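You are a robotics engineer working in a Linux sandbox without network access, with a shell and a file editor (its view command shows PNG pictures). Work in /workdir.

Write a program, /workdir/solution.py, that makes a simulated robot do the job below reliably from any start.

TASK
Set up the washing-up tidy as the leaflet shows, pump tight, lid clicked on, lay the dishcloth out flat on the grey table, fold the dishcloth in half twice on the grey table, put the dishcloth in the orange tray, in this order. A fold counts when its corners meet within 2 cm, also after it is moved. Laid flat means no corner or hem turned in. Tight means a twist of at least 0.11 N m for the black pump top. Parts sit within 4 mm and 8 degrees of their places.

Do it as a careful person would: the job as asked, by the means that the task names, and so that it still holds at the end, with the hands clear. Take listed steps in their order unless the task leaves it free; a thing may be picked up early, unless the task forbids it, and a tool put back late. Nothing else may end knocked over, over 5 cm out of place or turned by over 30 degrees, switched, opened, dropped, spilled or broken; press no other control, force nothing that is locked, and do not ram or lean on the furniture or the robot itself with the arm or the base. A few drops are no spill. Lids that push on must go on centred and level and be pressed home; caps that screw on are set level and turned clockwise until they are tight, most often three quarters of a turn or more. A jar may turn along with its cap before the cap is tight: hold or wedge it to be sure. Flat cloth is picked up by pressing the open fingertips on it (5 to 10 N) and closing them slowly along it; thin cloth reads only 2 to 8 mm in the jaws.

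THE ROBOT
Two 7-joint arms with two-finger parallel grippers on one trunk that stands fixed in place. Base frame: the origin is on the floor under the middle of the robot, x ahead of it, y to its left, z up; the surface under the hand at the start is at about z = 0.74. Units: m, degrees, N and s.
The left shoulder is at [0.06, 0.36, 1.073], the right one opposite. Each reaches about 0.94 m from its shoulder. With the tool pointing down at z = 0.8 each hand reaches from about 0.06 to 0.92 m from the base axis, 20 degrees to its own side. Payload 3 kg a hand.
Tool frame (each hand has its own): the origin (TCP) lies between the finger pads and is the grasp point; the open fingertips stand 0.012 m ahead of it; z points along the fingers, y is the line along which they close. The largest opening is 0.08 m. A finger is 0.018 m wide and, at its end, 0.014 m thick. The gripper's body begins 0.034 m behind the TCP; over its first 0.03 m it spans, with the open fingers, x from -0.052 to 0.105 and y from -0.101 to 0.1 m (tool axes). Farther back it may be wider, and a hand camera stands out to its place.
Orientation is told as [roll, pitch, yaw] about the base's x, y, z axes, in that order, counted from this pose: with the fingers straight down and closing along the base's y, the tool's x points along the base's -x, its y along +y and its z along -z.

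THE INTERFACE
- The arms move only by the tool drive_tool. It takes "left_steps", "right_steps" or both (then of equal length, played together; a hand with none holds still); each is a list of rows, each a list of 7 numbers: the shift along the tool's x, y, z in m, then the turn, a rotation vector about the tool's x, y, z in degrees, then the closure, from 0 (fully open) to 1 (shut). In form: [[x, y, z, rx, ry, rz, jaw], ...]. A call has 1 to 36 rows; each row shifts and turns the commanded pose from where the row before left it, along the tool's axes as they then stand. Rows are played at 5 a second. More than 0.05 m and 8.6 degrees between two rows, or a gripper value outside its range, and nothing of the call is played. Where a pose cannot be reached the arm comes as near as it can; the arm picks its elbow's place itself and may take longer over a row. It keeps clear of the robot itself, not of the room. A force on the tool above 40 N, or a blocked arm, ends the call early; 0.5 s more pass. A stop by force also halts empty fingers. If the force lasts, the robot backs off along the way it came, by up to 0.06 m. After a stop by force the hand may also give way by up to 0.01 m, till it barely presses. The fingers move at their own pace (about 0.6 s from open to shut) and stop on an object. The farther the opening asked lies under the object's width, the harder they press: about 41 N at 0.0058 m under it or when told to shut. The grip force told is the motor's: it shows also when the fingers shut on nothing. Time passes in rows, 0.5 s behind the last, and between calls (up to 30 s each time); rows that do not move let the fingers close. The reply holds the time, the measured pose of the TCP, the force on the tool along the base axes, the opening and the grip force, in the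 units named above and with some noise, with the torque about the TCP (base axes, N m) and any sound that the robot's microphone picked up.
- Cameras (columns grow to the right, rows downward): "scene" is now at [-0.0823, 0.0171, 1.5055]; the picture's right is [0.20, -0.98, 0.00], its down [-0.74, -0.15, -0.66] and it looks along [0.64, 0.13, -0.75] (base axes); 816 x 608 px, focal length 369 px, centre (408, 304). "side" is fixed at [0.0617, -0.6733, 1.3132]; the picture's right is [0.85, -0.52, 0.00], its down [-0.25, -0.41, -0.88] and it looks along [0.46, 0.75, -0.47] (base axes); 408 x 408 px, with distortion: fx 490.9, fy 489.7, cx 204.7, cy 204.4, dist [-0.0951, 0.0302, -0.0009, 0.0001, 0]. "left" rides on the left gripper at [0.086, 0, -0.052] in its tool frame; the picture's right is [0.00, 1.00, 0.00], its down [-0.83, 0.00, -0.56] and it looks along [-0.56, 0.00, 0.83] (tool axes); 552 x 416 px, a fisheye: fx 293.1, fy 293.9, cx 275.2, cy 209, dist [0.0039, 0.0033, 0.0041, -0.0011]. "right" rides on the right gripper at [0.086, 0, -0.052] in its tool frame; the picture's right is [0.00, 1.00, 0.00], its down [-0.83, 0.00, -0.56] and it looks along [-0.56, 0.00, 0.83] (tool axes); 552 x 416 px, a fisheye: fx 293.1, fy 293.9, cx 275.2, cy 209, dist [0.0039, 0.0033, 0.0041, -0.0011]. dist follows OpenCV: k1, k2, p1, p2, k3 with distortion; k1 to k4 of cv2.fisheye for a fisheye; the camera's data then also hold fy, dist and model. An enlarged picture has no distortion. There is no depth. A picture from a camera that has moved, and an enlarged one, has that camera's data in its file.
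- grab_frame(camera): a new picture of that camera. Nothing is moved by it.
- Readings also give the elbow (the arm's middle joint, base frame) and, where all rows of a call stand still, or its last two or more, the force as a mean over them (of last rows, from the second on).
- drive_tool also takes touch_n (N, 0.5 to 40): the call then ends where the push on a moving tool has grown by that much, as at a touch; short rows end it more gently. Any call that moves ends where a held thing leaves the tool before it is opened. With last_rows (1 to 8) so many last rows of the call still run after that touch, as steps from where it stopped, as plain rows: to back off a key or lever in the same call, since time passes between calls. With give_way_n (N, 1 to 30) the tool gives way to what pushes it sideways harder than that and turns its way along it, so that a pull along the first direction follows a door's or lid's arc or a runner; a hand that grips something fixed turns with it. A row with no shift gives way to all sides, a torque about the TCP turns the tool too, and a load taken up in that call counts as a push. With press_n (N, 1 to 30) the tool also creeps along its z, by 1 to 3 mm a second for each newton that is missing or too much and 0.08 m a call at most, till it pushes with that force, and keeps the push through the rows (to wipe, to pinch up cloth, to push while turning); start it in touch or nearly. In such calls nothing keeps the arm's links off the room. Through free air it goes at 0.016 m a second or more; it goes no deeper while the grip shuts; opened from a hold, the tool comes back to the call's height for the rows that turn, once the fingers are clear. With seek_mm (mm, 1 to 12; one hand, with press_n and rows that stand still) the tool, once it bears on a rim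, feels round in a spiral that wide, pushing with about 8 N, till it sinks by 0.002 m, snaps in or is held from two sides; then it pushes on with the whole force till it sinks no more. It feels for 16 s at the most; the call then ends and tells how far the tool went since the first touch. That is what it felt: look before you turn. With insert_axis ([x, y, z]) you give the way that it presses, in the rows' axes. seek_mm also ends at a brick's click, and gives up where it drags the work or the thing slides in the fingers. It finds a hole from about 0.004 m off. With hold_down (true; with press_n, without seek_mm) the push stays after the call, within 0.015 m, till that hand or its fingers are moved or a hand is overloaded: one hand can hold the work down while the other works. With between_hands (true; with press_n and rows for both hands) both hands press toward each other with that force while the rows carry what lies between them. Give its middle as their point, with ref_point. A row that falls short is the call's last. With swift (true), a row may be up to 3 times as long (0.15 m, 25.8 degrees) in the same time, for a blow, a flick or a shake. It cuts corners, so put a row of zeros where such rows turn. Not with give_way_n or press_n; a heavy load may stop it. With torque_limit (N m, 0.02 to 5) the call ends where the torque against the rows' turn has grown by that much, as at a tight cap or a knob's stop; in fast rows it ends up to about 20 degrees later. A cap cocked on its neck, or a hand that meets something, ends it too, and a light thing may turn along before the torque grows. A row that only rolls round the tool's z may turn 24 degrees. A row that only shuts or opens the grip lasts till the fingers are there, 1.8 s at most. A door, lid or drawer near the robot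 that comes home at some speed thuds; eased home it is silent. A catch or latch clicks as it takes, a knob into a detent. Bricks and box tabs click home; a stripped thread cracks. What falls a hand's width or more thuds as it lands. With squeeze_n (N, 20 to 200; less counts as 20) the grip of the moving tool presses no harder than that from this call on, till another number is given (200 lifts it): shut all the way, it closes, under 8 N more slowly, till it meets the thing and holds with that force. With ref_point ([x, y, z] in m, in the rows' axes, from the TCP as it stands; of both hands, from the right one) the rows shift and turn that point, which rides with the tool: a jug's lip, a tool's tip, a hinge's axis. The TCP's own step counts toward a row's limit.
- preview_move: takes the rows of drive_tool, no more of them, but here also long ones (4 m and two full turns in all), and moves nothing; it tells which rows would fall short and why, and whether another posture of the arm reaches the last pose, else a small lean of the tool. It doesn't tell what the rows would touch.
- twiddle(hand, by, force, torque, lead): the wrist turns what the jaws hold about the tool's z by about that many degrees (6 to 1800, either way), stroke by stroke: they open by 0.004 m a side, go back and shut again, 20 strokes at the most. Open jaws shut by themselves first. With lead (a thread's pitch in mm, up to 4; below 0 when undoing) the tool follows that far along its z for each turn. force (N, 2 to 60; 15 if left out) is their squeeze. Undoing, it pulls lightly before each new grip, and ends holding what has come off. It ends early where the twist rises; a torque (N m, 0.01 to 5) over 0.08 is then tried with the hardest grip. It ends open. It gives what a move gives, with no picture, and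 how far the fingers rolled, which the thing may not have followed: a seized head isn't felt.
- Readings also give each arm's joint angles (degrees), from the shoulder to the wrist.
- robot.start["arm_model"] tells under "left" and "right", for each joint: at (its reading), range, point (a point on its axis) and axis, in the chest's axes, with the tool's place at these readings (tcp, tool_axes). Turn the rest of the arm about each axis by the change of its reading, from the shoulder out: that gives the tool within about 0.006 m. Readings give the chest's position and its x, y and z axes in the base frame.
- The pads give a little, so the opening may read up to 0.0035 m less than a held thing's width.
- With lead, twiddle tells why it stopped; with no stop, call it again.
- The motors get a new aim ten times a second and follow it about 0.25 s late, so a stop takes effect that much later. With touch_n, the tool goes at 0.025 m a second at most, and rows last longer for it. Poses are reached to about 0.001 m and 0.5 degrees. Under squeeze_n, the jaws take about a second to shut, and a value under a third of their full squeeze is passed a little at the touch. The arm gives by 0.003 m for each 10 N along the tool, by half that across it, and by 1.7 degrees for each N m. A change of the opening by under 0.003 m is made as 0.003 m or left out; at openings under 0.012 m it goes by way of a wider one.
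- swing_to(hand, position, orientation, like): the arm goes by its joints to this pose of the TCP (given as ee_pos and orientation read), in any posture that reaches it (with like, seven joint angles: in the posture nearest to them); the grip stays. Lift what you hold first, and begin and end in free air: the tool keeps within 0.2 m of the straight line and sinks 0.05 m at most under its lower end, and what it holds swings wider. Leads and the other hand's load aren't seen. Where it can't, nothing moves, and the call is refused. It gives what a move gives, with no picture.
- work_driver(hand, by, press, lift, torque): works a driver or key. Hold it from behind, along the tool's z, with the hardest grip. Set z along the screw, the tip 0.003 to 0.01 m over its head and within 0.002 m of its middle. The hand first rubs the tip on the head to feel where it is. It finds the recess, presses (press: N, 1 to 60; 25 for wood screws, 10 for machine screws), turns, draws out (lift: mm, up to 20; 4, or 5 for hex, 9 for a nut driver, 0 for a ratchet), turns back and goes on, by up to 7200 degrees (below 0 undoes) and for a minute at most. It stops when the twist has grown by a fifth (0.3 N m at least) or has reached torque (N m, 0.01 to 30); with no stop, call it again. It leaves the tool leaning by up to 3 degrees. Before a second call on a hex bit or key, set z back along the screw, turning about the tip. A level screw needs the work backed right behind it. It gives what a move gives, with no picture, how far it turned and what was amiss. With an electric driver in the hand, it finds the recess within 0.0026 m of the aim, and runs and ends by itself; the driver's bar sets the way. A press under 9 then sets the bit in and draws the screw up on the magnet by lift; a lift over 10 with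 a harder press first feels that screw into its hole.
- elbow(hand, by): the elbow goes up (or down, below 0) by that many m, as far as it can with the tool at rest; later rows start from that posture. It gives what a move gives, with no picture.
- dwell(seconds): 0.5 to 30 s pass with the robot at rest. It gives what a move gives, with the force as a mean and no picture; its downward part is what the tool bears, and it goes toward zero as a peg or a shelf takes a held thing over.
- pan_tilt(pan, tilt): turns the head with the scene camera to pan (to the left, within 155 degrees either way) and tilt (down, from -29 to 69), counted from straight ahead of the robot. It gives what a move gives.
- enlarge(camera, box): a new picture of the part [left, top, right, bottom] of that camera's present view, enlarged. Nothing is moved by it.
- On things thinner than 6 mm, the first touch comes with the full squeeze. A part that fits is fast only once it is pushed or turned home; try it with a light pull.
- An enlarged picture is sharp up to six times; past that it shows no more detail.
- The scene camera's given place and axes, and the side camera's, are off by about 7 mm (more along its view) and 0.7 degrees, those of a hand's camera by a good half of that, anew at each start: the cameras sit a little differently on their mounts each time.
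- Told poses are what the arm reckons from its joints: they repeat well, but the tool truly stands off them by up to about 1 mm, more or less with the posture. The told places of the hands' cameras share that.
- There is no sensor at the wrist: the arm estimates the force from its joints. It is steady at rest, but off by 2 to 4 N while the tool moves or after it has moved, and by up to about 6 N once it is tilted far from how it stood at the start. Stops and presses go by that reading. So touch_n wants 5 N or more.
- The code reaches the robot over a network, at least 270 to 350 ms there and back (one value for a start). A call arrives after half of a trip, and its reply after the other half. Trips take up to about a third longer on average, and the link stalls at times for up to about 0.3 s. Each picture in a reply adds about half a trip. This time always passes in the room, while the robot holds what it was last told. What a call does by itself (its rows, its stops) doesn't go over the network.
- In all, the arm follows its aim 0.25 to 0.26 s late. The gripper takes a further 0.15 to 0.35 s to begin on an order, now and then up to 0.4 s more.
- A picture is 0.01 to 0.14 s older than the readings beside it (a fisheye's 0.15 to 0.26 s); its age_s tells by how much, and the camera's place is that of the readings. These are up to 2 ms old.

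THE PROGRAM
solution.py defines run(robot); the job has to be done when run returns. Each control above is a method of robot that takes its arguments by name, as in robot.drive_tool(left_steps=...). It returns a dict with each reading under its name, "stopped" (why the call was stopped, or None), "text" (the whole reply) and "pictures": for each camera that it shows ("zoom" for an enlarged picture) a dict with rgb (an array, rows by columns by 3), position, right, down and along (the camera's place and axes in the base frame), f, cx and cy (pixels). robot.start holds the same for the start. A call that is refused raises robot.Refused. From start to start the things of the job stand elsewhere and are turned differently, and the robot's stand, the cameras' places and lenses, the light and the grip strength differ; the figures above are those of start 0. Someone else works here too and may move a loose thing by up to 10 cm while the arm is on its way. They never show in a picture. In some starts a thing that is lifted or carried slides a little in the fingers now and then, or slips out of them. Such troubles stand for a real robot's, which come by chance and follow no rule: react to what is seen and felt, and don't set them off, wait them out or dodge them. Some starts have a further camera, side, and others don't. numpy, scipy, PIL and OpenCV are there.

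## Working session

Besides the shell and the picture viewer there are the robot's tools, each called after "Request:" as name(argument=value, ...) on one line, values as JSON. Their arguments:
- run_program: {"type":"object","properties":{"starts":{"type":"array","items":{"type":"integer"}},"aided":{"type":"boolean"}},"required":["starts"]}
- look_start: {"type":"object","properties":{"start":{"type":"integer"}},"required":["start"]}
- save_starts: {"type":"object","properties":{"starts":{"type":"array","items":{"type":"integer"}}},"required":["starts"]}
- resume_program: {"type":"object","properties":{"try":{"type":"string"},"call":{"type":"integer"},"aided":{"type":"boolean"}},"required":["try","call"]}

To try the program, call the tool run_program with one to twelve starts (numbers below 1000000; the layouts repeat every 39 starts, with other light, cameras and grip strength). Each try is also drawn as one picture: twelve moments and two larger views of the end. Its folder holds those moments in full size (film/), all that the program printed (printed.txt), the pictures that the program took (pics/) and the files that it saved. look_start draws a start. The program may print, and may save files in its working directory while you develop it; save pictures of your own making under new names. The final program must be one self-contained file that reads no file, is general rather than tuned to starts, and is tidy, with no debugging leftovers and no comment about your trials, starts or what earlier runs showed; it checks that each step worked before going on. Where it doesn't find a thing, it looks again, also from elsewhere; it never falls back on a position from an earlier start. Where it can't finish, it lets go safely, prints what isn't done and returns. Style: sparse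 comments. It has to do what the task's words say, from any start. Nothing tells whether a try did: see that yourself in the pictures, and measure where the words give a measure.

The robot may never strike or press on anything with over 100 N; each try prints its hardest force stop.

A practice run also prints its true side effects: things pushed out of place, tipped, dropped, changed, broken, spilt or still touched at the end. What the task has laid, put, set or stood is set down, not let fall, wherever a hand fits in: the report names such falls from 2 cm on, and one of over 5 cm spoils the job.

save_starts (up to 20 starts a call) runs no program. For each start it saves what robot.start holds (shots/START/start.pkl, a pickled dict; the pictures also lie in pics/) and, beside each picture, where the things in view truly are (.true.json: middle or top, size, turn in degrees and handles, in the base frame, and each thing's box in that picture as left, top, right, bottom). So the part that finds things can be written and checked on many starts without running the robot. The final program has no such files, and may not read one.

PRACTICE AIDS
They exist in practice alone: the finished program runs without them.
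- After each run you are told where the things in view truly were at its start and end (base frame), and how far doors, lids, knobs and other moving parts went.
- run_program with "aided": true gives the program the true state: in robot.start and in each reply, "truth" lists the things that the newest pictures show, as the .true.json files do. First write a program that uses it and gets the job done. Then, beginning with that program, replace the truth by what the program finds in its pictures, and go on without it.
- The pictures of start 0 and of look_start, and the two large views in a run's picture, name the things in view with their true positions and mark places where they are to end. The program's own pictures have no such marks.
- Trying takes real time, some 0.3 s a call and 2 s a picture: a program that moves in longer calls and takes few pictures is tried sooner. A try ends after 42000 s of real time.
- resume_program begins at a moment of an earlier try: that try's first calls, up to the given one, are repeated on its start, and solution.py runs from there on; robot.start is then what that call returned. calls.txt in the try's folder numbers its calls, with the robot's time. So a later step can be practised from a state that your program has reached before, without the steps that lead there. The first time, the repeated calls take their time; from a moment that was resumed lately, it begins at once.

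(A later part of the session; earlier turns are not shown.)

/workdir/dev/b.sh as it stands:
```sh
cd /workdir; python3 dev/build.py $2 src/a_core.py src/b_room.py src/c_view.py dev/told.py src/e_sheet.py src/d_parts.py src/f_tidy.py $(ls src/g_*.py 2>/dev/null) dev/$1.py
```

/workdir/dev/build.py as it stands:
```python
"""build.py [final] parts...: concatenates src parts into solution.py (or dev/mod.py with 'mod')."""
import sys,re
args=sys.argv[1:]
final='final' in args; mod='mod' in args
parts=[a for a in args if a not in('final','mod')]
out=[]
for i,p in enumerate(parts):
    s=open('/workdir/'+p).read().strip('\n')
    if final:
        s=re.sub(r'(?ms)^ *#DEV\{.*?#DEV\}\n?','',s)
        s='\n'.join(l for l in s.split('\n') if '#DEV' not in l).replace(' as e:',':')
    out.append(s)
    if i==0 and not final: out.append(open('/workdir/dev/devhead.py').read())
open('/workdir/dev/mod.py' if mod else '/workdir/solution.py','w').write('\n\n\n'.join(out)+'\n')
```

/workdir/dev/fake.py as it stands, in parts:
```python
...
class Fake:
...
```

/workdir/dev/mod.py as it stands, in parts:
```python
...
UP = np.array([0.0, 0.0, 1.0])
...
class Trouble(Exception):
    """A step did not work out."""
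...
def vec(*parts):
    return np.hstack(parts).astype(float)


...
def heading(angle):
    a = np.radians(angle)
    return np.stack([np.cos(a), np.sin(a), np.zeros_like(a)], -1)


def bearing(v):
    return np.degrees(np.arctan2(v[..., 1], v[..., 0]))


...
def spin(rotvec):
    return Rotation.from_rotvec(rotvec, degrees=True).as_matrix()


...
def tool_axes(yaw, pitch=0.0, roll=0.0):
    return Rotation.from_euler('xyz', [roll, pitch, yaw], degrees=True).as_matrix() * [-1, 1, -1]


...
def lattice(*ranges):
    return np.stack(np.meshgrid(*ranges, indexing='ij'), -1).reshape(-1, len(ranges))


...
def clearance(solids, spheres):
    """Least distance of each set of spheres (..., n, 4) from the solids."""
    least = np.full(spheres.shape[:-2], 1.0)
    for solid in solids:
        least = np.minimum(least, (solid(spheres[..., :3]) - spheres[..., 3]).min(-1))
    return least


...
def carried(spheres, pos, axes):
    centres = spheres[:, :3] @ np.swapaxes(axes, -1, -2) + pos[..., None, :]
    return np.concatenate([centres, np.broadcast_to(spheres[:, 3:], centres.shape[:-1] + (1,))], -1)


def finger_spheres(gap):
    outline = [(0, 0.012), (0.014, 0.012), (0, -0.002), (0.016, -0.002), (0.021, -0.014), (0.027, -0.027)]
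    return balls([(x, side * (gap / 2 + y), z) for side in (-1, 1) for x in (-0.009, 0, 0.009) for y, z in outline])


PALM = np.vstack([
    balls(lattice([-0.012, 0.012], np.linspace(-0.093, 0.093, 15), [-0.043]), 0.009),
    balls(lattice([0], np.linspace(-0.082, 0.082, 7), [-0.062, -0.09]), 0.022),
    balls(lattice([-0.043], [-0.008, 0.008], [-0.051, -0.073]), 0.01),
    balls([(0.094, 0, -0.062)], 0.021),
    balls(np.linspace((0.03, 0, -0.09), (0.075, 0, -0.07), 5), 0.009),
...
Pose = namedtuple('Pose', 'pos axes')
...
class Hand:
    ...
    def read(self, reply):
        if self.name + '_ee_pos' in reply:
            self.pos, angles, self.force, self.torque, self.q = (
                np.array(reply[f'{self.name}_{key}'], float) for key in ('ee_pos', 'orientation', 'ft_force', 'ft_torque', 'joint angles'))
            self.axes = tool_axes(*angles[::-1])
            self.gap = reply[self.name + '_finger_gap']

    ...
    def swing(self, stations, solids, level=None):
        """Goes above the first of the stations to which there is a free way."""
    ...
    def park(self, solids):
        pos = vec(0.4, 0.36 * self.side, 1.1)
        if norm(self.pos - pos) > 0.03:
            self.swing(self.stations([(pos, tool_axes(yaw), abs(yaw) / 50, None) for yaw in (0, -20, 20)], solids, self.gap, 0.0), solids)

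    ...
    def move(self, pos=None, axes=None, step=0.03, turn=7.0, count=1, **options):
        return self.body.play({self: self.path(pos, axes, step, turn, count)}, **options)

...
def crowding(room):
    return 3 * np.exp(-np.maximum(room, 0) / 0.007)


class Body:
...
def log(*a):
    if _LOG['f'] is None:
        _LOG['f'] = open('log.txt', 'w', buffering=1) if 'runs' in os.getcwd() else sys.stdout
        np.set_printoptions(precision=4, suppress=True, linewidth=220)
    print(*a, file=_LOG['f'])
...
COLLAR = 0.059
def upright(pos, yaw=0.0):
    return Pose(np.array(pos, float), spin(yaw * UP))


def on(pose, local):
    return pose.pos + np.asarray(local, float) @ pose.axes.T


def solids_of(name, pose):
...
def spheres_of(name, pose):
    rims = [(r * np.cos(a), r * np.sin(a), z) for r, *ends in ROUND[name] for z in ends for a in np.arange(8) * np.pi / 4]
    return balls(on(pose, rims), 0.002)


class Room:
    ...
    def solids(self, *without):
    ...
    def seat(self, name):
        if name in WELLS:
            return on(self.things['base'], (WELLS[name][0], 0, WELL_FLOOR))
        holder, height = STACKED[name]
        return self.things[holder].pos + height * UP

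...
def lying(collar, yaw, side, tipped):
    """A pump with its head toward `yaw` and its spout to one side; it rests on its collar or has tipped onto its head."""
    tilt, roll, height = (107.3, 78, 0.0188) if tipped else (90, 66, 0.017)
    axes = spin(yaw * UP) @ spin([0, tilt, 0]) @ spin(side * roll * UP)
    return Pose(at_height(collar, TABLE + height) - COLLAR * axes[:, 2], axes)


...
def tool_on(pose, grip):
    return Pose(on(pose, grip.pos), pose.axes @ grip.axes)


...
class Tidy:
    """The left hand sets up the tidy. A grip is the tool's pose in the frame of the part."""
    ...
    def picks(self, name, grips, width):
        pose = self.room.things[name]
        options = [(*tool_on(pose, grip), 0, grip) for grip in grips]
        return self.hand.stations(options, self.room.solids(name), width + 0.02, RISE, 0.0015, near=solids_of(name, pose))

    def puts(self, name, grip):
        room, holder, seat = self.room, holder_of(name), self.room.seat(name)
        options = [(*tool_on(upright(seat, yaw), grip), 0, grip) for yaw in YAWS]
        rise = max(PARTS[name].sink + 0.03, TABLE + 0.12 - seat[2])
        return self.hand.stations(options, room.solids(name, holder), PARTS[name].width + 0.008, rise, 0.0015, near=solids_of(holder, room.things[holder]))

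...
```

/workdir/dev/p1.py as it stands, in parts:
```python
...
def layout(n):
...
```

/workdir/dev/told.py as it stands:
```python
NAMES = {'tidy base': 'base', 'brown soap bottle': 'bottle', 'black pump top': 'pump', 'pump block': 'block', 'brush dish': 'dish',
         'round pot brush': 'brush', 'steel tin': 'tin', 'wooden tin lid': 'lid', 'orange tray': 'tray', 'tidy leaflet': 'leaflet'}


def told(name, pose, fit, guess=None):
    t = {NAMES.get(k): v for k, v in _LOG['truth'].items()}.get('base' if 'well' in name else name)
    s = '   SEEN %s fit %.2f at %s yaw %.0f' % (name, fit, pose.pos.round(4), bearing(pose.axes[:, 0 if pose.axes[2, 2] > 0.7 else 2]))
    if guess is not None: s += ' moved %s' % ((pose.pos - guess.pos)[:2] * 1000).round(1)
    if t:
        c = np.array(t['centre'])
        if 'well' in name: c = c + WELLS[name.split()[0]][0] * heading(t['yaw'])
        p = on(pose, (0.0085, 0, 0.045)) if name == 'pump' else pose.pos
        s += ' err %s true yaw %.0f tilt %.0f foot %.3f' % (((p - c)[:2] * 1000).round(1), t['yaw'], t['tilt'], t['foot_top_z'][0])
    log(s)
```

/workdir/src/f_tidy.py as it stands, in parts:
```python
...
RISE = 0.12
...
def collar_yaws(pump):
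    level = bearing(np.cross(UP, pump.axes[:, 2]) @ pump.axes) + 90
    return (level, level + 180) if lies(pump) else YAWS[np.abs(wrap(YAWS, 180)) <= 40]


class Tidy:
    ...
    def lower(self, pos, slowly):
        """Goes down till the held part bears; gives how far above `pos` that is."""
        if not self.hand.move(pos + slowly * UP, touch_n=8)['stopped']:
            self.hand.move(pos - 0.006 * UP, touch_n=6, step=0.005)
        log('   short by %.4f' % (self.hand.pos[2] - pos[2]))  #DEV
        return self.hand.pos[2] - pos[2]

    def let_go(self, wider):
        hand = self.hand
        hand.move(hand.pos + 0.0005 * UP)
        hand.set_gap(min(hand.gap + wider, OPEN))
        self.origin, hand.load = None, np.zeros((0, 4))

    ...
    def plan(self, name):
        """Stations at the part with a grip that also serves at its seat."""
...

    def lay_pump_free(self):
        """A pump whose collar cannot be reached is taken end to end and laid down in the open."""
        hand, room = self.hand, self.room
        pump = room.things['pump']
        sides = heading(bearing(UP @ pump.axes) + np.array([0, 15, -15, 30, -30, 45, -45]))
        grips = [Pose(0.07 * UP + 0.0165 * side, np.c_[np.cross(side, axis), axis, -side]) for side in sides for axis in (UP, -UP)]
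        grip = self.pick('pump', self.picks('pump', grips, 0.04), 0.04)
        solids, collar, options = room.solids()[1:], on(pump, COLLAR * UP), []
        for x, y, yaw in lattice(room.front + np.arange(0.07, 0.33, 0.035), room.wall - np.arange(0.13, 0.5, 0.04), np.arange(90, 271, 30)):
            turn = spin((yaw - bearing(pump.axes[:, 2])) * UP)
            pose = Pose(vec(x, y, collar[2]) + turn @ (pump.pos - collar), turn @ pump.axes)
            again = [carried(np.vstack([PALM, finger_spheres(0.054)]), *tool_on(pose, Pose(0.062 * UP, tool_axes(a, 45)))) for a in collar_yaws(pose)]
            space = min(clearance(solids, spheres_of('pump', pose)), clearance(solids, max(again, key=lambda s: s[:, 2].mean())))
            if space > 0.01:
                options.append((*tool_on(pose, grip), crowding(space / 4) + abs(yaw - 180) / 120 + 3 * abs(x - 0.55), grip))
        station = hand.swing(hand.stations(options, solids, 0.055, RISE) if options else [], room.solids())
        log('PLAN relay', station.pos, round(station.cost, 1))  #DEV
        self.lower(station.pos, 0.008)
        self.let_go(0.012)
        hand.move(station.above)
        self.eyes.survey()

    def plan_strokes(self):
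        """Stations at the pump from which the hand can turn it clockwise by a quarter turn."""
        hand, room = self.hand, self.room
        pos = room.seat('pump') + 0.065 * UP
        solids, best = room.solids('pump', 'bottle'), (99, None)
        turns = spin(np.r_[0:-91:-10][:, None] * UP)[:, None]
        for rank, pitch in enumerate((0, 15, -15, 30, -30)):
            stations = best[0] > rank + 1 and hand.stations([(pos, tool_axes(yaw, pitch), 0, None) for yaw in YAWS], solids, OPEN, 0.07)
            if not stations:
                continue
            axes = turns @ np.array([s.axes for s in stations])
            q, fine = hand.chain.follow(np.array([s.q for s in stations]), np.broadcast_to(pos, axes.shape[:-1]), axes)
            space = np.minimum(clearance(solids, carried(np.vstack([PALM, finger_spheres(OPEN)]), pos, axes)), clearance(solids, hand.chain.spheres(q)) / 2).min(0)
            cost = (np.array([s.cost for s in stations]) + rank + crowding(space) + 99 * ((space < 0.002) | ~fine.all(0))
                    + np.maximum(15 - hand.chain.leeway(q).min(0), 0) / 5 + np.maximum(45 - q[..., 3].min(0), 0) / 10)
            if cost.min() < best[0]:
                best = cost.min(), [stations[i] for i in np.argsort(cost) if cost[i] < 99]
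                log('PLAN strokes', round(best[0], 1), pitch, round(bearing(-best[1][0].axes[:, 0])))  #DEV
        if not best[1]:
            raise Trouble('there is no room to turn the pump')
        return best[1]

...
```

View /workdir/dev/v/a.png

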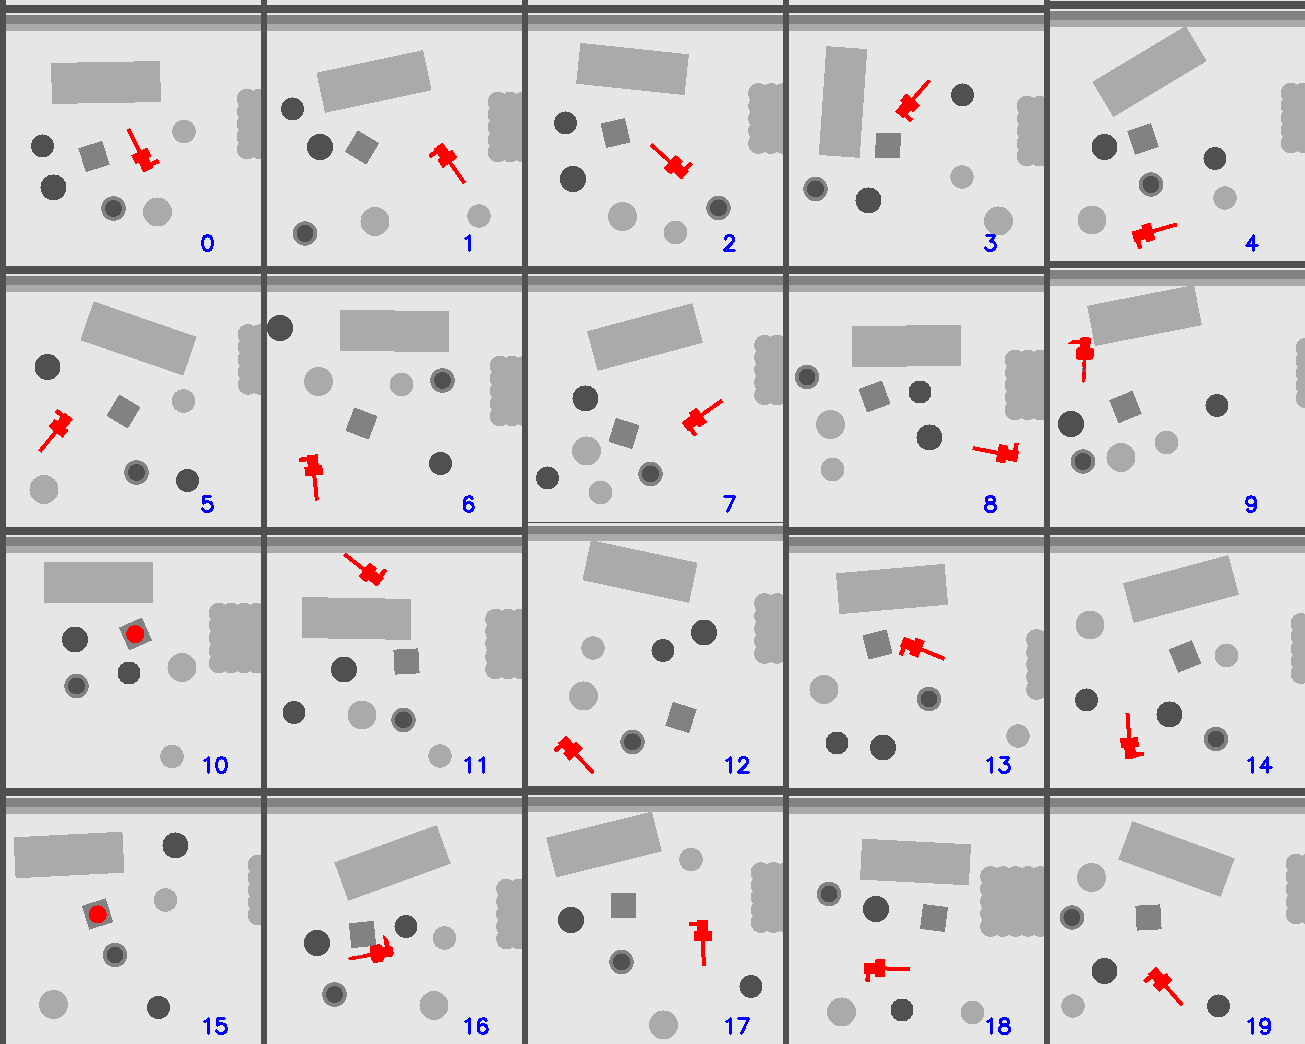

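View /workdir/dev/v/b.png

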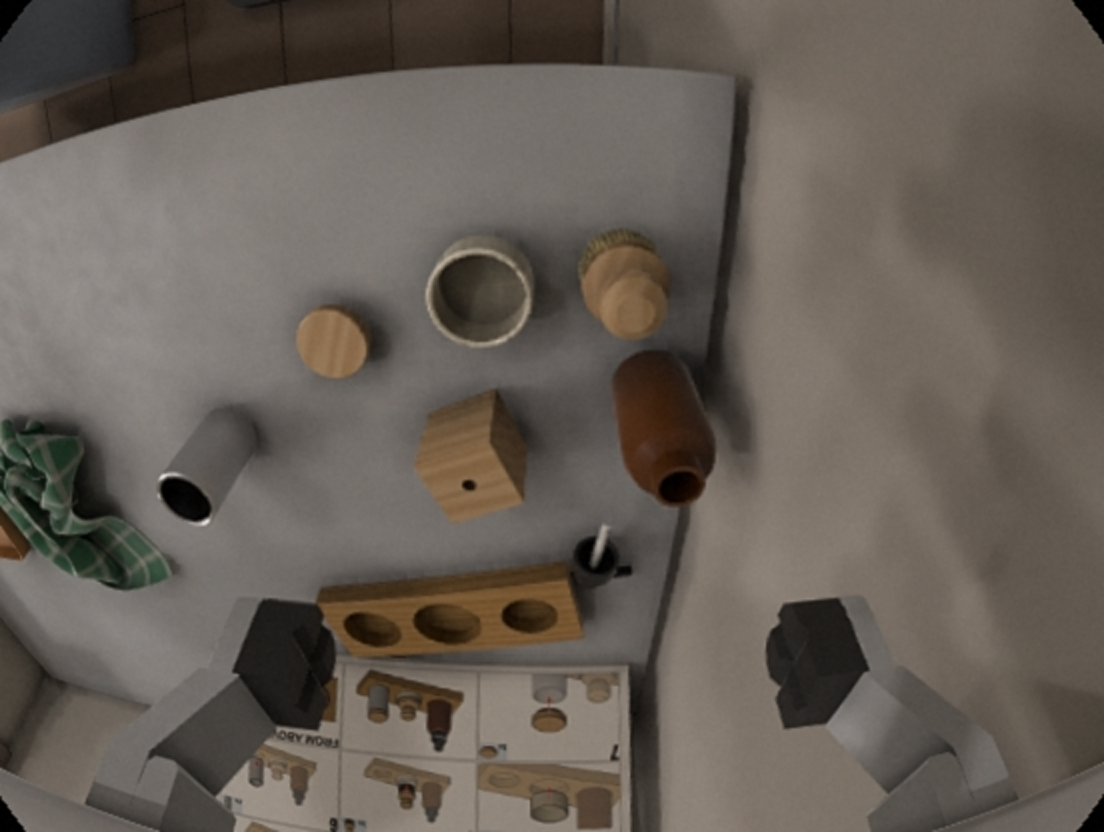

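```bash
cd /workdir/dev; cat > p2.py <<'EOF'
from p1 import *
n=9
f=Fake(n); body=Body(f); room=layout(n); job=Tidy(body,room,None); mod.trace=lambda *a:None
body.right.park(room.solids()); body.left.park(room.solids())
for placed in (0,1):
    if placed: room.things['bottle']=upright(room.seat('bottle'))
    pump=room.things['pump']; print(on(pump,COLLAR*UP),room.wall,room.front)
    sides = heading(bearing(UP @ pump.axes) + np.array([0, 15, -15, 30, -30, 45, -45]))
    grips = [Pose(0.07 * UP + 0.0165 * side, np.c_[np.cross(side, axis), axis, -side]) for side in sides for axis in (UP, -UP)]
    names=['table','wall','back','counter','bench','trunk','leaflet','cloth']+[k for k,p in room.things.items() if k!='pump' for s in solids_of(k,p)]
    for g in grips:
        P=tool_on(pump,g); out=[]
        for nm,s in zip(names,room.solids('pump')):
            a=clearance([s],carried(PALM,*P)); b=clearance([s],carried(finger_spheres(0.06),*P))
            if min(a,b)<0.0015: out.append('%s p%.3f f%.3f'%(nm,a,b))
        print(P.axes[:,0].round(2),P.axes[:,2].round(2),out)
    print(len(job.picks('pump',grips,0.04)))
EOF
python3 p2.py
```

```text
[0.71669459 0.47841988 0.7588    ] 0.549 0.391
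[0.04 1.   0.  ] [-0.3   0.01 -0.95] ['wall p-0.043 f0.060', 'base p0.018 f0.001']
[-0.04 -1.   -0.  ] [-0.3   0.01 -0.95] ['base p0.018 f0.001']
[0.12 0.96 0.25] [-0.28  0.27 -0.92] ['wall p-0.019 f0.062', 'base p0.013 f-0.003']
[-0.12 -0.96 -0.25] [-0.28  0.27 -0.92] ['base p0.013 f-0.003']
[-0.04  0.97 -0.25] [-0.3  -0.25 -0.92] ['wall p-0.060 f0.049']
[ 0.04 -0.97  0.25] [-0.3  -0.25 -0.92] ['wall p-0.028 f0.049']
[0.18 0.86 0.48] [-0.24  0.51 -0.83] ['base p0.004 f-0.006']
[-0.18 -0.86 -0.48] [-0.24  0.51 -0.83] ['base p0.004 f-0.006']
[-0.11  0.87 -0.48] [-0.28 -0.49 -0.83] ['wall p-0.081 f0.040']
[ 0.11 -0.87  0.48] [-0.28 -0.49 -0.83] ['wall p-0.081 f0.040']
[0.24 0.7  0.68] [-0.18  0.72 -0.68] ['table p0.011 f-0.001', 'base p-0.007 f-0.008']
[-0.24 -0.7  -0.68] [-0.18  0.72 -0.68] ['table p-0.016 f-0.001', 'base p-0.007 f-0.008']
[-0.18  0.72 -0.68] [-0.24 -0.7  -0.68] ['table p-0.016 f-0.001', 'wall p-0.126 f0.032']
[ 0.18 -0.72  0.68] [-0.24 -0.7  -0.68] ['table p0.011 f-0.001', 'wall p-0.126 f0.032']
0
[0.71669459 0.47841988 0.7588    ] 0.549 0.391
[0.04 1.   0.  ] [-0.3   0.01 -0.95] ['wall p-0.043 f0.060', 'base p0.018 f0.001']
[-0.04 -1.   -0.  ] [-0.3   0.01 -0.95] ['base p0.018 f0.001']
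[0.12 0.96 0.25] [-0.28  0.27 -0.92] ['wall p-0.019 f0.062', 'base p0.013 f-0.003']
[-0.12 -0.96 -0.25] [-0.28  0.27 -0.92] ['base p0.013 f-0.003']
[-0.04  0.97 -0.25] [-0.3  -0.25 -0.92] ['wall p-0.060 f0.049']
[ 0.04 -0.97  0.25] [-0.3  -0.25 -0.92] ['wall p-0.028 f0.049']
[0.18 0.86 0.48] [-0.24  0.51 -0.83] ['base p0.004 f-0.006']
[-0.18 -0.86 -0.48] [-0.24  0.51 -0.83] ['base p0.004 f-0.006']
[-0.11  0.87 -0.48] [-0.28 -0.49 -0.83] ['wall p-0.081 f0.040']
[ 0.11 -0.87  0.48] [-0.28 -0.49 -0.83] ['wall p-0.081 f0.040']
[0.24 0.7  0.68] [-0.18  0.72 -0.68] ['table p0.011 f-0.001', 'base p-0.007 f-0.008']
[-0.24 -0.7  -0.68] [-0.18  0.72 -0.68] ['table p-0.016 f-0.001', 'base p-0.007 f-0.008']
[-0.18  0.72 -0.68] [-0.24 -0.7  -0.68] ['table p-0.016 f-0.001', 'wall p-0.126 f0.032']
[ 0.18 -0.72  0.68] [-0.24 -0.7  -0.68] ['table p0.011 f-0.001', 'wall p-0.126 f0.032']
0
```

```bash
cd /workdir; python3 - <<'EOF'
import re
s=open('src/f_tidy.py').read()
old=s[s.index("    def lay_pump_free(self):"):s.index("    def plan_strokes(self):")]
new='''    def lay_pump_free(self):
        """A pump that cannot be taken as needed is taken in any other way and laid down in the open."""
        hand, room = self.hand, self.room
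        pump = room.things['pump']
        top = bearing(UP @ pump.axes)
        holds = {0.034: [Pose(COLLAR * UP + 0.004 * heading(top), tool_axes(yaw, pitch)) for yaw in collar_yaws(pump) for pitch in range(-120, 121, 15)],
                 0.04: [Pose(0.07 * UP + 0.0165 * side + shift * np.cross(side, UP), np.c_[np.cross(side, axis), axis, -side])
                        for side in heading(top + np.arange(-30, 31, 15)) for axis in (UP, -UP) for shift in (0, 0.005, -0.005)],
                 0.006: [Pose(z * UP + 0.003 * side, spin(pitch * np.cross(side, UP)) @ np.c_[axis, np.cross(axis, side), -side])
                         for side in heading(top + np.arange(-30, 31, 15)) for axis in (UP, -UP) for z in (0.03, 0.015) for pitch in (0, 17, -17, 35)]}
        choices = [(self.picks('pump', [g for g in grips if (pump.axes @ g.axes)[2, 2] < -0.75], width), width) for width, grips in holds.items()]
        stations, width = min(choices, key=lambda c: c[0][0].cost + 2 * (c[1] < 0.01) if c[0] else 99)
        grip = self.pick('pump', stations, width)
        solids, collar, options = room.solids()[1:], on(pump, COLLAR * UP), []
        for x, y, yaw in lattice(room.front + np.arange(0.09, 0.33, 0.035), room.wall - np.arange(0.13, 0.5, 0.04), np.arange(0, 360, 30)):
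            turn = spin((yaw - bearing(pump.axes[:, 2])) * UP)
            pose = Pose(vec(x, y, collar[2]) + turn @ (pump.pos - collar), turn @ pump.axes)
            if clearance(solids, spheres_of('pump', pose)) > 0.015:
                options.append(pose)
        again = [(*tool_on(pose, Pose(0.062 * UP, tool_axes(yaw, pitch))), 0, pose) for pose in options for yaw in collar_yaws(pose) for pitch in (45, -45)]
        again = hand.stations(again, room.solids(), 0.054, RISE, keep=150) if options else []
        options = [(*tool_on(s.tag, grip), s.cost + crowding(clearance(solids, spheres_of('pump', s.tag)) / 4), grip) for s in again]
        station = hand.swing(hand.stations(options, solids, width + 0.015, RISE) if options else [], room.solids())
        log('PLAN relay', width, station.pos, round(station.cost, 1))  #DEV
        self.lower(station.pos, 0.008)
        self.let_go(0.012)
        hand.move(station.above)
        self.eyes.survey()

'''
s=s.replace(old,new)
open('src/f_tidy.py','w').write(s)
EOF
sh dev/b.sh r_asm mod; cd dev; cat > p3.py <<'EOF'
"""Random pump places."""
from p1 import *
import io,contextlib
mod.trace=lambda *a:None
rs=np.random.default_rng(int(sys.argv[1])); res=[]
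for it in range(int(sys.argv[2])):
    n=int(rs.integers(20)); f=Fake(n); body=Body(f); room=layout(n); job=Tidy(body,room,None)
    room.things.pop('pump')
    while 1:
        c=vec(room.front+rs.uniform(.06,.40),room.wall-rs.uniform(.06,.47),0); yaw=rs.uniform(0,360); tip=rs.random()<.5
        p=lying(c,yaw,1,tip)
        if clearance(room.solids()[1:],spheres_of('pump',p))>0.002 and p.pos[0]>room.front+.02: break
    room.things['pump']=p; room.things['bottle']=upright(room.seat('bottle')); room.fitted.append('bottle')
    body.right.park(room.solids()); body.left.park(room.solids()); h=body.left
    mod.log=lambda *a:buf.append(' '.join(map(str,a))); buf=[]; t0=time.time()
    try:
        st=job.plan('pump'); how='direct'
        if not st:
            def pick(name,stations,width):
                if not stations: raise Trouble('no pick')
                s=h.swing(stations,room.solids()); buf.append('grip w%.3f %.1f room %.4f'%(width,s.cost,s.room)); job.g=s.tag; room.things.pop(name); return s.tag
            class Ey:
                def survey(s):
                    P=h.aim; room.things['pump']=Pose(P.pos-RISE*UP-P.axes@job.g.axes.T@job.g.pos,P.axes@job.g.axes.T)
            job.pick=pick; job.eyes=Ey(); job.lay_pump_free(); st=job.plan('pump'); how='relay'
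        if not st: raise Trouble('no plan')
        h.swing(st,room.solids())
    except Trouble as e: how='FAIL %s'%e
    pl=[b for b in buf if b.startswith('PLAN pump')]
    print(n,'dx %.2f dy %.2f yaw %.0f tip %d'%(c[0]-room.front,room.wall-c[1],yaw,tip),how,[b for b in buf if b.startswith(('grip','PLAN relay'))],pl[-1:] ,'%.0fs'%(time.time()-t0))
EOF
(python3 p3.py 1 50 > v/p3a.txt &  python3 p3.py 2 50 > v/p3b.txt; wait); cat v/p3a.txt v/p3b.txt | grep -v direct; cat v/p3a.txt v/p3b.txt | grep direct | sed 's/.*PLAN pump //' | cut -d' ' -f1 | sort -n | tr '\n' ' '
```

```text
9 dx 0.20 dy 0.40 yaw 147 tip 0 FAIL there is no free way for the left arm ['grip w0.040 0.4 room 0.0189'] [] 1s
10 dx 0.07 dy 0.37 yaw 194 tip 1 FAIL there is no free way for the left arm ['grip w0.040 1.9 room 0.0043'] [] 1s
9 dx 0.22 dy 0.46 yaw 346 tip 0 FAIL there is no free way for the left arm ['grip w0.040 0.5 room 0.0165'] [] 1s
15 dx 0.24 dy 0.11 yaw 224 tip 0 FAIL there is no free way for the left arm ['grip w0.040 0.8 room 0.0126'] [] 1s
7 dx 0.37 dy 0.08 yaw 190 tip 1 FAIL there is no free way for the left arm ['grip w0.006 2.7 room 0.0057'] [] 1s
12 dx 0.15 dy 0.40 yaw 183 tip 0 FAIL there is no free way for the left arm ['grip w0.040 0.4 room 0.0203'] [] 1s
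15 dx 0.13 dy 0.39 yaw 69 tip 1 FAIL there is no free way for the left arm ['grip w0.034 1.0 room 0.0089'] [] 1s
5 dx 0.34 dy 0.42 yaw 238 tip 1 FAIL there is no free way for the left arm ['grip w0.034 1.0 room 0.0103'] [] 1s
15 dx 0.12 dy 0.21 yaw 114 tip 0 FAIL there is no free way for the left arm ['grip w0.040 2.3 room 0.0111'] [] 1s
14 dx 0.28 dy 0.24 yaw 312 tip 0 FAIL there is no free way for the left arm ['grip w0.040 1.1 room 0.0086'] [] 1s
3 dx 0.34 dy 0.20 yaw 196 tip 1 FAIL there is no free way for the left arm ['grip w0.034 1.5 room 0.0058'] [] 1s
15 dx 0.14 dy 0.17 yaw 26 tip 1 FAIL there is no free way for the left arm ['grip w0.040 1.4 room 0.0067'] [] 1s
9 dx 0.31 dy 0.21 yaw 161 tip 1 FAIL there is no free way for the left arm ['grip w0.034 1.2 room 0.0089'] [] 1s
16 dx 0.17 dy 0.30 yaw 350 tip 0 FAIL there is no free way for the left arm ['grip w0.040 1.8 room 0.0042'] [] 1s
15 dx 0.20 dy 0.18 yaw 305 tip 1 FAIL there is no free way for the left arm ['grip w0.040 2.5 room 0.0018'] [] 1s
19 dx 0.12 dy 0.22 yaw 83 tip 0 FAIL there is no free way for the left arm ['grip w0.040 0.3 room 0.0215'] [] 1s
14 dx 0.19 dy 0.46 yaw 225 tip 0 FAIL there is no free way for the left arm ['grip w0.040 0.3 room 0.0215'] [] 1s
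12 dx 0.17 dy 0.22 yaw 339 tip 1 FAIL there is no free way for the left arm ['grip w0.006 0.5 room 0.0162'] [] 1s
12 dx 0.19 dy 0.27 yaw 6 tip 1 FAIL there is no free way for the left arm ['grip w0.006 1.0 room 0.0089'] [] 1s
19 dx 0.14 dy 0.29 yaw 140 tip 0 FAIL there is no free way for the left arm ['grip w0.040 0.3 room 0.0203'] [] 1s
11 dx 0.35 dy 0.36 yaw 217 tip 1 FAIL there is no free way for the left arm ['grip w0.034 0.9 room 0.0103'] [] 1s
10 dx 0.39 dy 0.45 yaw 287 tip 0 FAIL there is no free way for the left arm ['grip w0.040 0.4 room 0.0215'] [] 1s
13 dx 0.38 dy 0.07 yaw 43 tip 1 FAIL no pick [] [] 0s
16 dx 0.27 dy 0.07 yaw 155 tip 0 FAIL there is no free way for the left arm ['grip w0.040 1.2 room 0.0140'] [] 1s
3 dx 0.20 dy 0.25 yaw 318 tip 1 FAIL there is no free way for the left arm ['grip w0.040 1.9 room 0.0043'] [] 1s
3 dx 0.39 dy 0.37 yaw 122 tip 1 FAIL there is no free way for the left arm ['grip w0.040 1.4 room 0.0067'] [] 1s
2 dx 0.18 dy 0.42 yaw 151 tip 1 FAIL there is no free way for the left arm ['grip w0.034 1.0 room 0.0089'] [] 1s
0 dx 0.25 dy 0.29 yaw 180 tip 1 FAIL there is no free way for the left arm ['grip w0.040 1.5 room 0.0056'] [] 1s
13 dx 0.26 dy 0.46 yaw 165 tip 0 FAIL there is no free way for the left arm ['grip w0.040 0.6 room 0.0139'] [] 1s
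11 dx 0.08 dy 0.08 yaw 76 tip 1 FAIL there is no free way for the left arm ['grip w0.006 1.7 room 0.0086'] [] 1s
1 dx 0.39 dy 0.06 yaw 132 tip 1 FAIL no pick [] [] 0s
7 dx 0.12 dy 0.32 yaw 71 tip 1 FAIL there is no free way for the left arm ['grip w0.034 1.1 room 0.0089'] [] 1s
10 dx 0.18 dy 0.28 yaw 154 tip 1 FAIL there is no free way for the left arm ['grip w0.040 2.0 room 0.0043'] [] 1s
16 dx 0.28 dy 0.29 yaw 54 tip 1 FAIL there is no free way for the left arm ['grip w0.006 1.4 room 0.0067'] [] 1s
5 dx 0.29 dy 0.23 yaw 228 tip 0 FAIL there is no free way for the left arm ['grip w0.040 0.6 room 0.0145'] [] 1s
17 dx 0.19 dy 0.14 yaw 125 tip 0 FAIL there is no free way for the left arm ['grip w0.040 1.0 room 0.0115'] [] 1s
4 dx 0.36 dy 0.34 yaw 306 tip 0 FAIL there is no free way for the left arm ['grip w0.040 0.4 room 0.0203'] [] 1s
9 dx 0.20 dy 0.27 yaw 214 tip 0 FAIL there is no free way for the left arm ['grip w0.040 0.5 room 0.0189'] [] 1s
4 dx 0.36 dy 0.31 yaw 299 tip 1 FAIL there is no free way for the left arm ['grip w0.040 1.5 room 0.0067'] [] 1s
11 dx 0.14 dy 0.34 yaw 200 tip 1 FAIL there is no free way for the left arm ['grip w0.040 1.5 room 0.0056'] [] 1s
15 dx 0.06 dy 0.40 yaw 40 tip 1 FAIL there is no free way for the left arm ['grip w0.040 1.5 room 0.0056'] [] 1s
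5 dx 0.11 dy 0.15 yaw 159 tip 1 FAIL there is no free way for the left arm ['grip w0.034 1.5 room 0.0077'] [] 1s
12 dx 0.35 dy 0.39 yaw 19 tip 0 FAIL there is no free way for the left arm ['grip w0.040 0.4 room 0.0215'] [] 1s
16 dx 0.39 dy 0.08 yaw 318 tip 0 FAIL there is no free way for the left arm ['grip w0.040 0.9 room 0.0158'] [] 1s
12 dx 0.10 dy 0.06 yaw 326 tip 0 FAIL no pick [] [] 0s
9 dx 0.39 dy 0.45 yaw 88 tip 0 FAIL there is no free way for the left arm ['grip w0.040 0.4 room 0.0215'] [] 1s
4 dx 0.26 dy 0.32 yaw 249 tip 0 FAIL there is no free way for the left arm ['grip w0.040 0.4 room 0.0203'] [] 1s
14 dx 0.30 dy 0.36 yaw 350 tip 1 FAIL there is no free way for the left arm ['grip w0.034 0.9 room 0.0103'] [] 1s
4 dx 0.10 dy 0.14 yaw 24 tip 0 FAIL there is no free way for the left arm ['grip w0.040 0.5 room 0.0203'] [] 1s
19 dx 0.15 dy 0.35 yaw 85 tip 1 FAIL there is no free way for the left arm ['grip w0.040 1.5 room 0.0056'] [] 1s
14 dx 0.27 dy 0.18 yaw 350 tip 1 FAIL there is no free way for the left arm ['grip w0.006 0.5 room 0.0162'] [] 1s
1 dx 0.14 dy 0.31 yaw 157 tip 1 FAIL there is no free way for the left arm ['grip w0.034 1.0 room 0.0087'] [] 1s
13 dx 0.11 dy 0.13 yaw 110 tip 0 FAIL there is no free way for the left arm ['grip w0.034 1.3 room 0.0071'] [] 1s
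8 dx 0.38 dy 0.38 yaw 47 tip 0 FAIL there is no free way for the left arm ['grip w0.040 0.4 room 0.0189'] [] 1s
4 dx 0.08 dy 0.25 yaw 306 tip 0 FAIL there is no free way for the left arm ['grip w0.040 0.5 room 0.0189'] [] 1s
7 dx 0.33 dy 0.08 yaw 196 tip 0 FAIL no pick [] [] 0s
7 dx 0.22 dy 0.19 yaw 315 tip 1 FAIL there is no free way for the left arm ['grip w0.040 1.5 room 0.0062'] [] 1s
9 dx 0.27 dy 0.32 yaw 246 tip 0 FAIL there is no free way for the left arm ['grip w0.040 0.5 room 0.0167'] [] 1s
16 dx 0.36 dy 0.44 yaw 92 tip 1 FAIL there is no free way for the left arm ['grip w0.034 1.0 room 0.0103'] [] 1s
15 dx 0.13 dy 0.15 yaw 290 tip 0 FAIL there is no free way for the left arm ['grip w0.034 1.8 room 0.0071'] [] 1s
17 dx 0.35 dy 0.27 yaw 135 tip 0 FAIL there is no free way for the left arm ['grip w0.040 1.3 room 0.0077'] [] 1s
7 dx 0.31 dy 0.07 yaw 18 tip 0 FAIL no pick [] [] 0s
6 dx 0.15 dy 0.25 yaw 79 tip 1 FAIL there is no free way for the left arm ['grip w0.034 1.1 room 0.0089'] [] 1s
2 dx 0.21 dy 0.08 yaw 232 tip 1 FAIL there is no free way for the left arm ['grip w0.040 3.7 room 0.0067'] [] 1s
6 dx 0.32 dy 0.12 yaw 340 tip 1 FAIL there is no free way for the left arm ['grip w0.034 1.0 room 0.0103'] [] 1s
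16 dx 0.30 dy 0.38 yaw 195 tip 1 FAIL there is no free way for the left arm ['grip w0.034 1.1 room 0.0089'] [] 1s
2.8 2.8 2.9 2.9 2.9 3.1 3.3 3.3 3.8 3.8 3.8 3.9 4.1 4.1 4.2 4.2 4.3 4.3 4.5 4.5 4.6 5.3 5.7 5.9 6.0 6.2 6.3 6.5 6.6 6.6 6.7 7.2 7.4 8.4 
```

```bash
cd /workdir/dev; cat > p2.py <<'EOF'
from p1 import *
mod.trace=lambda *a:None
for n,dx,dy,yaw,tip in ((9,.2,.4,147,0),(12,.15,.4,183,0),(14,.19,.46,225,0),(13,.26,.46,165,0),(4,.36,.34,306,0),(14,.3,.36,350,1)):
    f=Fake(n); body=Body(f); room=layout(n); job=Tidy(body,room,None)
    body.right.park(room.solids()); body.left.park(room.solids())
    room.things['bottle']=upright(room.seat('bottle'))
    pump=room.things['pump']=lying(vec(room.front+dx,room.wall-dy,0),yaw,1,tip)
    names=['table','wall','back','counter','bench','trunk','leaflet','cloth']+[k for k,p in room.things.items() if k!='pump' for s in solids_of(k,p)]
    print('==',n,dx,dy,yaw,tip)
    for pitch in (45,-45):
      for y in collar_yaws(pump):
        g=Pose(0.062*UP,tool_axes(y,pitch)); P=tool_on(pump,g); out=[]
        if P.axes[2,2]>0: continue
        for nm,s in zip(names,room.solids('pump')):
            a=clearance([s],carried(PALM,*P)); b=clearance([s],carried(finger_spheres(0.054),*P))
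            if min(a,b)<0.003: out.append('%s p%.4f f%.4f'%(nm,a,b))
        print(pitch,P.axes[:,0].round(2),P.axes[:,2].round(2),out,'self %.4f'%clearance(solids_of('pump',pump),carried(PALM,*P)),len(job.picks('pump',[g],0.034)),len(job.puts('pump',g)))
EOF
python3 p2.py
```

```text
== 9 0.2 0.4 147 0
45 [-0.59  0.39 -0.71] [ 0.59 -0.39 -0.71] ['table p-0.0266 f0.0022', 'tin p-0.0230 f-0.0094'] self 0.0071 0 68
-45 [ 0.59 -0.39  0.71] [ 0.59 -0.39 -0.71] ['table p0.0127 f0.0022', 'tin p-0.0230 f-0.0094'] self 0.0071 0 65
== 12 0.15 0.4 183 0
45 [-0.71 -0.04 -0.71] [ 0.71  0.04 -0.71] ['table p-0.0266 f0.0022', 'block p-0.0178 f0.0104'] self 0.0071 0 36
-45 [0.71 0.04 0.71] [ 0.71  0.04 -0.71] ['table p0.0127 f0.0022', 'block p-0.0178 f0.0104'] self 0.0071 0 42
== 14 0.19 0.46 225 0
45 [-0.5  -0.5  -0.71] [ 0.5   0.5  -0.71] ['table p-0.0266 f0.0022', 'cloth p0.0028 f-0.0120'] self 0.0071 0 87
-45 [0.5  0.5  0.71] [ 0.5   0.5  -0.71] ['table p0.0127 f0.0022', 'cloth p0.0028 f-0.0120'] self 0.0071 0 62
== 13 0.26 0.46 165 0
45 [-0.68  0.18 -0.71] [ 0.68 -0.18 -0.71] ['table p-0.0266 f0.0022', 'cloth p0.0024 f-0.0137'] self 0.0071 0 68
-45 [ 0.68 -0.18  0.71] [ 0.68 -0.18 -0.71] ['table p0.0127 f0.0022', 'cloth p0.0024 f-0.0137'] self 0.0071 0 31
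== 4 0.36 0.34 306 0
45 [ 0.42 -0.57 -0.71] [-0.42  0.57 -0.71] ['table p-0.0266 f0.0022', 'base p0.0329 f-0.0012'] self 0.0071 0 80
-45 [-0.42  0.57  0.71] [-0.42  0.57 -0.71] ['table p0.0127 f0.0022', 'base p0.0329 f-0.0012'] self 0.0071 0 73
== 14 0.3 0.36 350 1
45 [ 0.46 -0.08 -0.89] [-0.87  0.15 -0.46] ['table p-0.0575 f0.0044', 'leaflet p-0.0091 f0.1052', 'base p-0.0037 f0.0086'] self 0.0071 0 86
-45 [-0.46  0.08  0.89] [-0.87  0.15 -0.46] ['table p-0.0065 f0.0044', 'leaflet p-0.0091 f0.1052', 'base p-0.0145 f0.0086'] self 0.0071 0 61
```

```bash
cd /workdir; sed -i 's/again = hand.stations(again, room.solids(), 0.054, RISE, keep=150) if options else \[\]/again = hand.stations(again, room.solids(), 0.054, RISE, 0.0015, keep=150) if options else []/' src/f_tidy.py; sh dev/b.sh r_asm mod; cd dev; (python3 p3.py 1 50 > v/p3a.txt &  python3 p3.py 2 50 > v/p3b.txt; wait); cat v/p3a.txt v/p3b.txt | grep FAIL;  cat v/p3a.txt v/p3b.txt | grep relay | grep -v FAIL| sed 's/.*PLAN pump //' | cut -d' ' -f1 | sort -n | tr '\n' ' '; cat v/p3a.txt | grep relay | head -8
```

```text
10 dx 0.07 dy 0.37 yaw 194 tip 1 FAIL there is no free way for the left arm ['grip w0.040 1.9 room 0.0043'] [] 1s
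7 dx 0.37 dy 0.08 yaw 190 tip 1 FAIL there is no free way for the left arm ['grip w0.006 2.7 room 0.0057'] [] 1s
15 dx 0.13 dy 0.39 yaw 69 tip 1 FAIL there is no free way for the left arm ['grip w0.034 1.0 room 0.0089'] [] 1s
5 dx 0.34 dy 0.42 yaw 238 tip 1 FAIL there is no free way for the left arm ['grip w0.034 1.0 room 0.0103'] [] 1s
3 dx 0.34 dy 0.20 yaw 196 tip 1 FAIL there is no free way for the left arm ['grip w0.034 1.5 room 0.0058'] [] 1s
15 dx 0.14 dy 0.17 yaw 26 tip 1 FAIL there is no free way for the left arm ['grip w0.040 1.4 room 0.0067'] [] 1s
9 dx 0.31 dy 0.21 yaw 161 tip 1 FAIL there is no free way for the left arm ['grip w0.034 1.2 room 0.0089'] [] 1s
15 dx 0.20 dy 0.18 yaw 305 tip 1 FAIL there is no free way for the left arm ['grip w0.040 2.5 room 0.0018'] [] 1s
12 dx 0.17 dy 0.22 yaw 339 tip 1 FAIL there is no free way for the left arm ['grip w0.006 0.5 room 0.0162'] [] 1s
12 dx 0.19 dy 0.27 yaw 6 tip 1 FAIL there is no free way for the left arm ['grip w0.006 1.0 room 0.0089'] [] 1s
11 dx 0.35 dy 0.36 yaw 217 tip 1 FAIL there is no free way for the left arm ['grip w0.034 0.9 room 0.0103'] [] 1s
13 dx 0.38 dy 0.07 yaw 43 tip 1 FAIL no pick [] [] 0s
3 dx 0.20 dy 0.25 yaw 318 tip 1 FAIL there is no free way for the left arm ['grip w0.040 1.9 room 0.0043'] [] 1s
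3 dx 0.39 dy 0.37 yaw 122 tip 1 FAIL there is no free way for the left arm ['grip w0.040 1.4 room 0.0067'] [] 1s
2 dx 0.18 dy 0.42 yaw 151 tip 1 FAIL there is no free way for the left arm ['grip w0.034 1.0 room 0.0089'] [] 1s
0 dx 0.25 dy 0.29 yaw 180 tip 1 FAIL there is no free way for the left arm ['grip w0.040 1.5 room 0.0056'] [] 1s
11 dx 0.08 dy 0.08 yaw 76 tip 1 FAIL there is no free way for the left arm ['grip w0.006 1.7 room 0.0086'] [] 1s
1 dx 0.39 dy 0.06 yaw 132 tip 1 FAIL no pick [] [] 0s
7 dx 0.12 dy 0.32 yaw 71 tip 1 FAIL there is no free way for the left arm ['grip w0.034 1.1 room 0.0089'] [] 1s
10 dx 0.18 dy 0.28 yaw 154 tip 1 FAIL there is no free way for the left arm ['grip w0.040 2.0 room 0.0043'] [] 1s
16 dx 0.28 dy 0.29 yaw 54 tip 1 FAIL there is no free way for the left arm ['grip w0.006 1.4 room 0.0067'] [] 1s
4 dx 0.36 dy 0.31 yaw 299 tip 1 FAIL there is no free way for the left arm ['grip w0.040 1.5 room 0.0067'] [] 1s
11 dx 0.14 dy 0.34 yaw 200 tip 1 FAIL there is no free way for the left arm ['grip w0.040 1.5 room 0.0056'] [] 1s
15 dx 0.06 dy 0.40 yaw 40 tip 1 FAIL there is no free way for the left arm ['grip w0.040 1.5 room 0.0056'] [] 1s
5 dx 0.11 dy 0.15 yaw 159 tip 1 FAIL there is no free way for the left arm ['grip w0.034 1.5 room 0.0077'] [] 1s
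12 dx 0.10 dy 0.06 yaw 326 tip 0 FAIL no pick [] [] 0s
14 dx 0.30 dy 0.36 yaw 350 tip 1 FAIL there is no free way for the left arm ['grip w0.034 0.9 room 0.0103'] [] 1s
19 dx 0.15 dy 0.35 yaw 85 tip 1 FAIL there is no free way for the left arm ['grip w0.040 1.5 room 0.0056'] [] 1s
14 dx 0.27 dy 0.18 yaw 350 tip 1 FAIL there is no free way for the left arm ['grip w0.006 0.5 room 0.0162'] [] 1s
1 dx 0.14 dy 0.31 yaw 157 tip 1 FAIL there is no free way for the left arm ['grip w0.034 1.0 room 0.0087'] [] 1s
7 dx 0.33 dy 0.08 yaw 196 tip 0 FAIL no pick [] [] 0s
7 dx 0.22 dy 0.19 yaw 315 tip 1 FAIL there is no free way for the left arm ['grip w0.040 1.5 room 0.0062'] [] 1s
16 dx 0.36 dy 0.44 yaw 92 tip 1 FAIL there is no free way for the left arm ['grip w0.034 1.0 room 0.0103'] [] 1s
7 dx 0.31 dy 0.07 yaw 18 tip 0 FAIL no pick [] [] 0s
6 dx 0.15 dy 0.25 yaw 79 tip 1 FAIL there is no free way for the left arm ['grip w0.034 1.1 room 0.0089'] [] 1s
2 dx 0.21 dy 0.08 yaw 232 tip 1 FAIL there is no free way for the left arm ['grip w0.040 3.7 room 0.0067'] [] 1s
6 dx 0.32 dy 0.12 yaw 340 tip 1 FAIL there is no free way for the left arm ['grip w0.034 1.0 room 0.0103'] [] 1s
16 dx 0.30 dy 0.38 yaw 195 tip 1 FAIL there is no free way for the left arm ['grip w0.034 1.1 room 0.0089'] [] 1s
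2.7 2.7 2.8 2.8 2.8 2.8 2.8 2.8 2.9 2.9 2.9 2.9 2.9 2.9 2.9 2.9 2.9 3.0 3.0 3.0 3.0 3.0 3.0 3.1 3.1 3.2 3.3 3.5 9 dx 0.20 dy 0.40 yaw 147 tip 0 relay ['grip w0.040 0.4 room 0.0189', 'PLAN relay 0.04 [0.47889471 0.04751378 0.77378942] 2.6'] ['PLAN pump 2.8 -45.0 0.062 room 0.0022 0.0276'] 3s
9 dx 0.22 dy 0.46 yaw 346 tip 0 relay ['grip w0.040 0.5 room 0.0165', 'PLAN relay 0.04 [0.48698421 0.08975328 0.77423187] 2.6'] ['PLAN pump 2.9 -45.0 0.062 room 0.0022 0.0276'] 3s
15 dx 0.24 dy 0.11 yaw 224 tip 0 relay ['grip w0.040 0.8 room 0.0126', 'PLAN relay 0.04 [0.37116987 0.05197372 0.7735    ] 2.7'] ['PLAN pump 2.9 -45.0 0.062 room 0.0022 0.0276'] 3s
12 dx 0.15 dy 0.40 yaw 183 tip 0 relay ['grip w0.040 0.4 room 0.0203', 'PLAN relay 0.04 [0.52501579 0.04975328 0.77423187] 2.6'] ['PLAN pump 2.8 -45.0 0.062 room 0.0022 0.0276'] 2s
15 dx 0.12 dy 0.21 yaw 114 tip 0 relay ['grip w0.040 2.3 room 0.0111', 'PLAN relay 0.04 [0.37       0.09508013 0.77378942] 2.8'] ['PLAN pump 3.0 -45.0 0.062 room 0.0022 0.0276'] 3s
14 dx 0.28 dy 0.24 yaw 312 tip 0 relay ['grip w0.040 1.1 room 0.0086', 'PLAN relay 0.04 [0.48216987 0.04697372 0.7735    ] 2.8'] ['PLAN pump 3.1 -45.0 0.062 room 0.0022 0.0276'] 3s
16 dx 0.17 dy 0.30 yaw 350 tip 0 relay ['grip w0.040 1.8 room 0.0042', 'PLAN relay 0.04 [0.46841987 0.098      0.76878942] 2.7'] ['PLAN pump 3.0 -45.0 0.062 room 0.0022 0.0276'] 2s
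19 dx 0.12 dy 0.22 yaw 83 tip 0 relay ['grip w0.040 0.3 room 0.0215', 'PLAN relay 0.04 [0.49052628 0.1145     0.7735    ] 2.6'] ['PLAN pump 2.7 -45.0 0.062 room 0.0022 0.0276'] 3s
```

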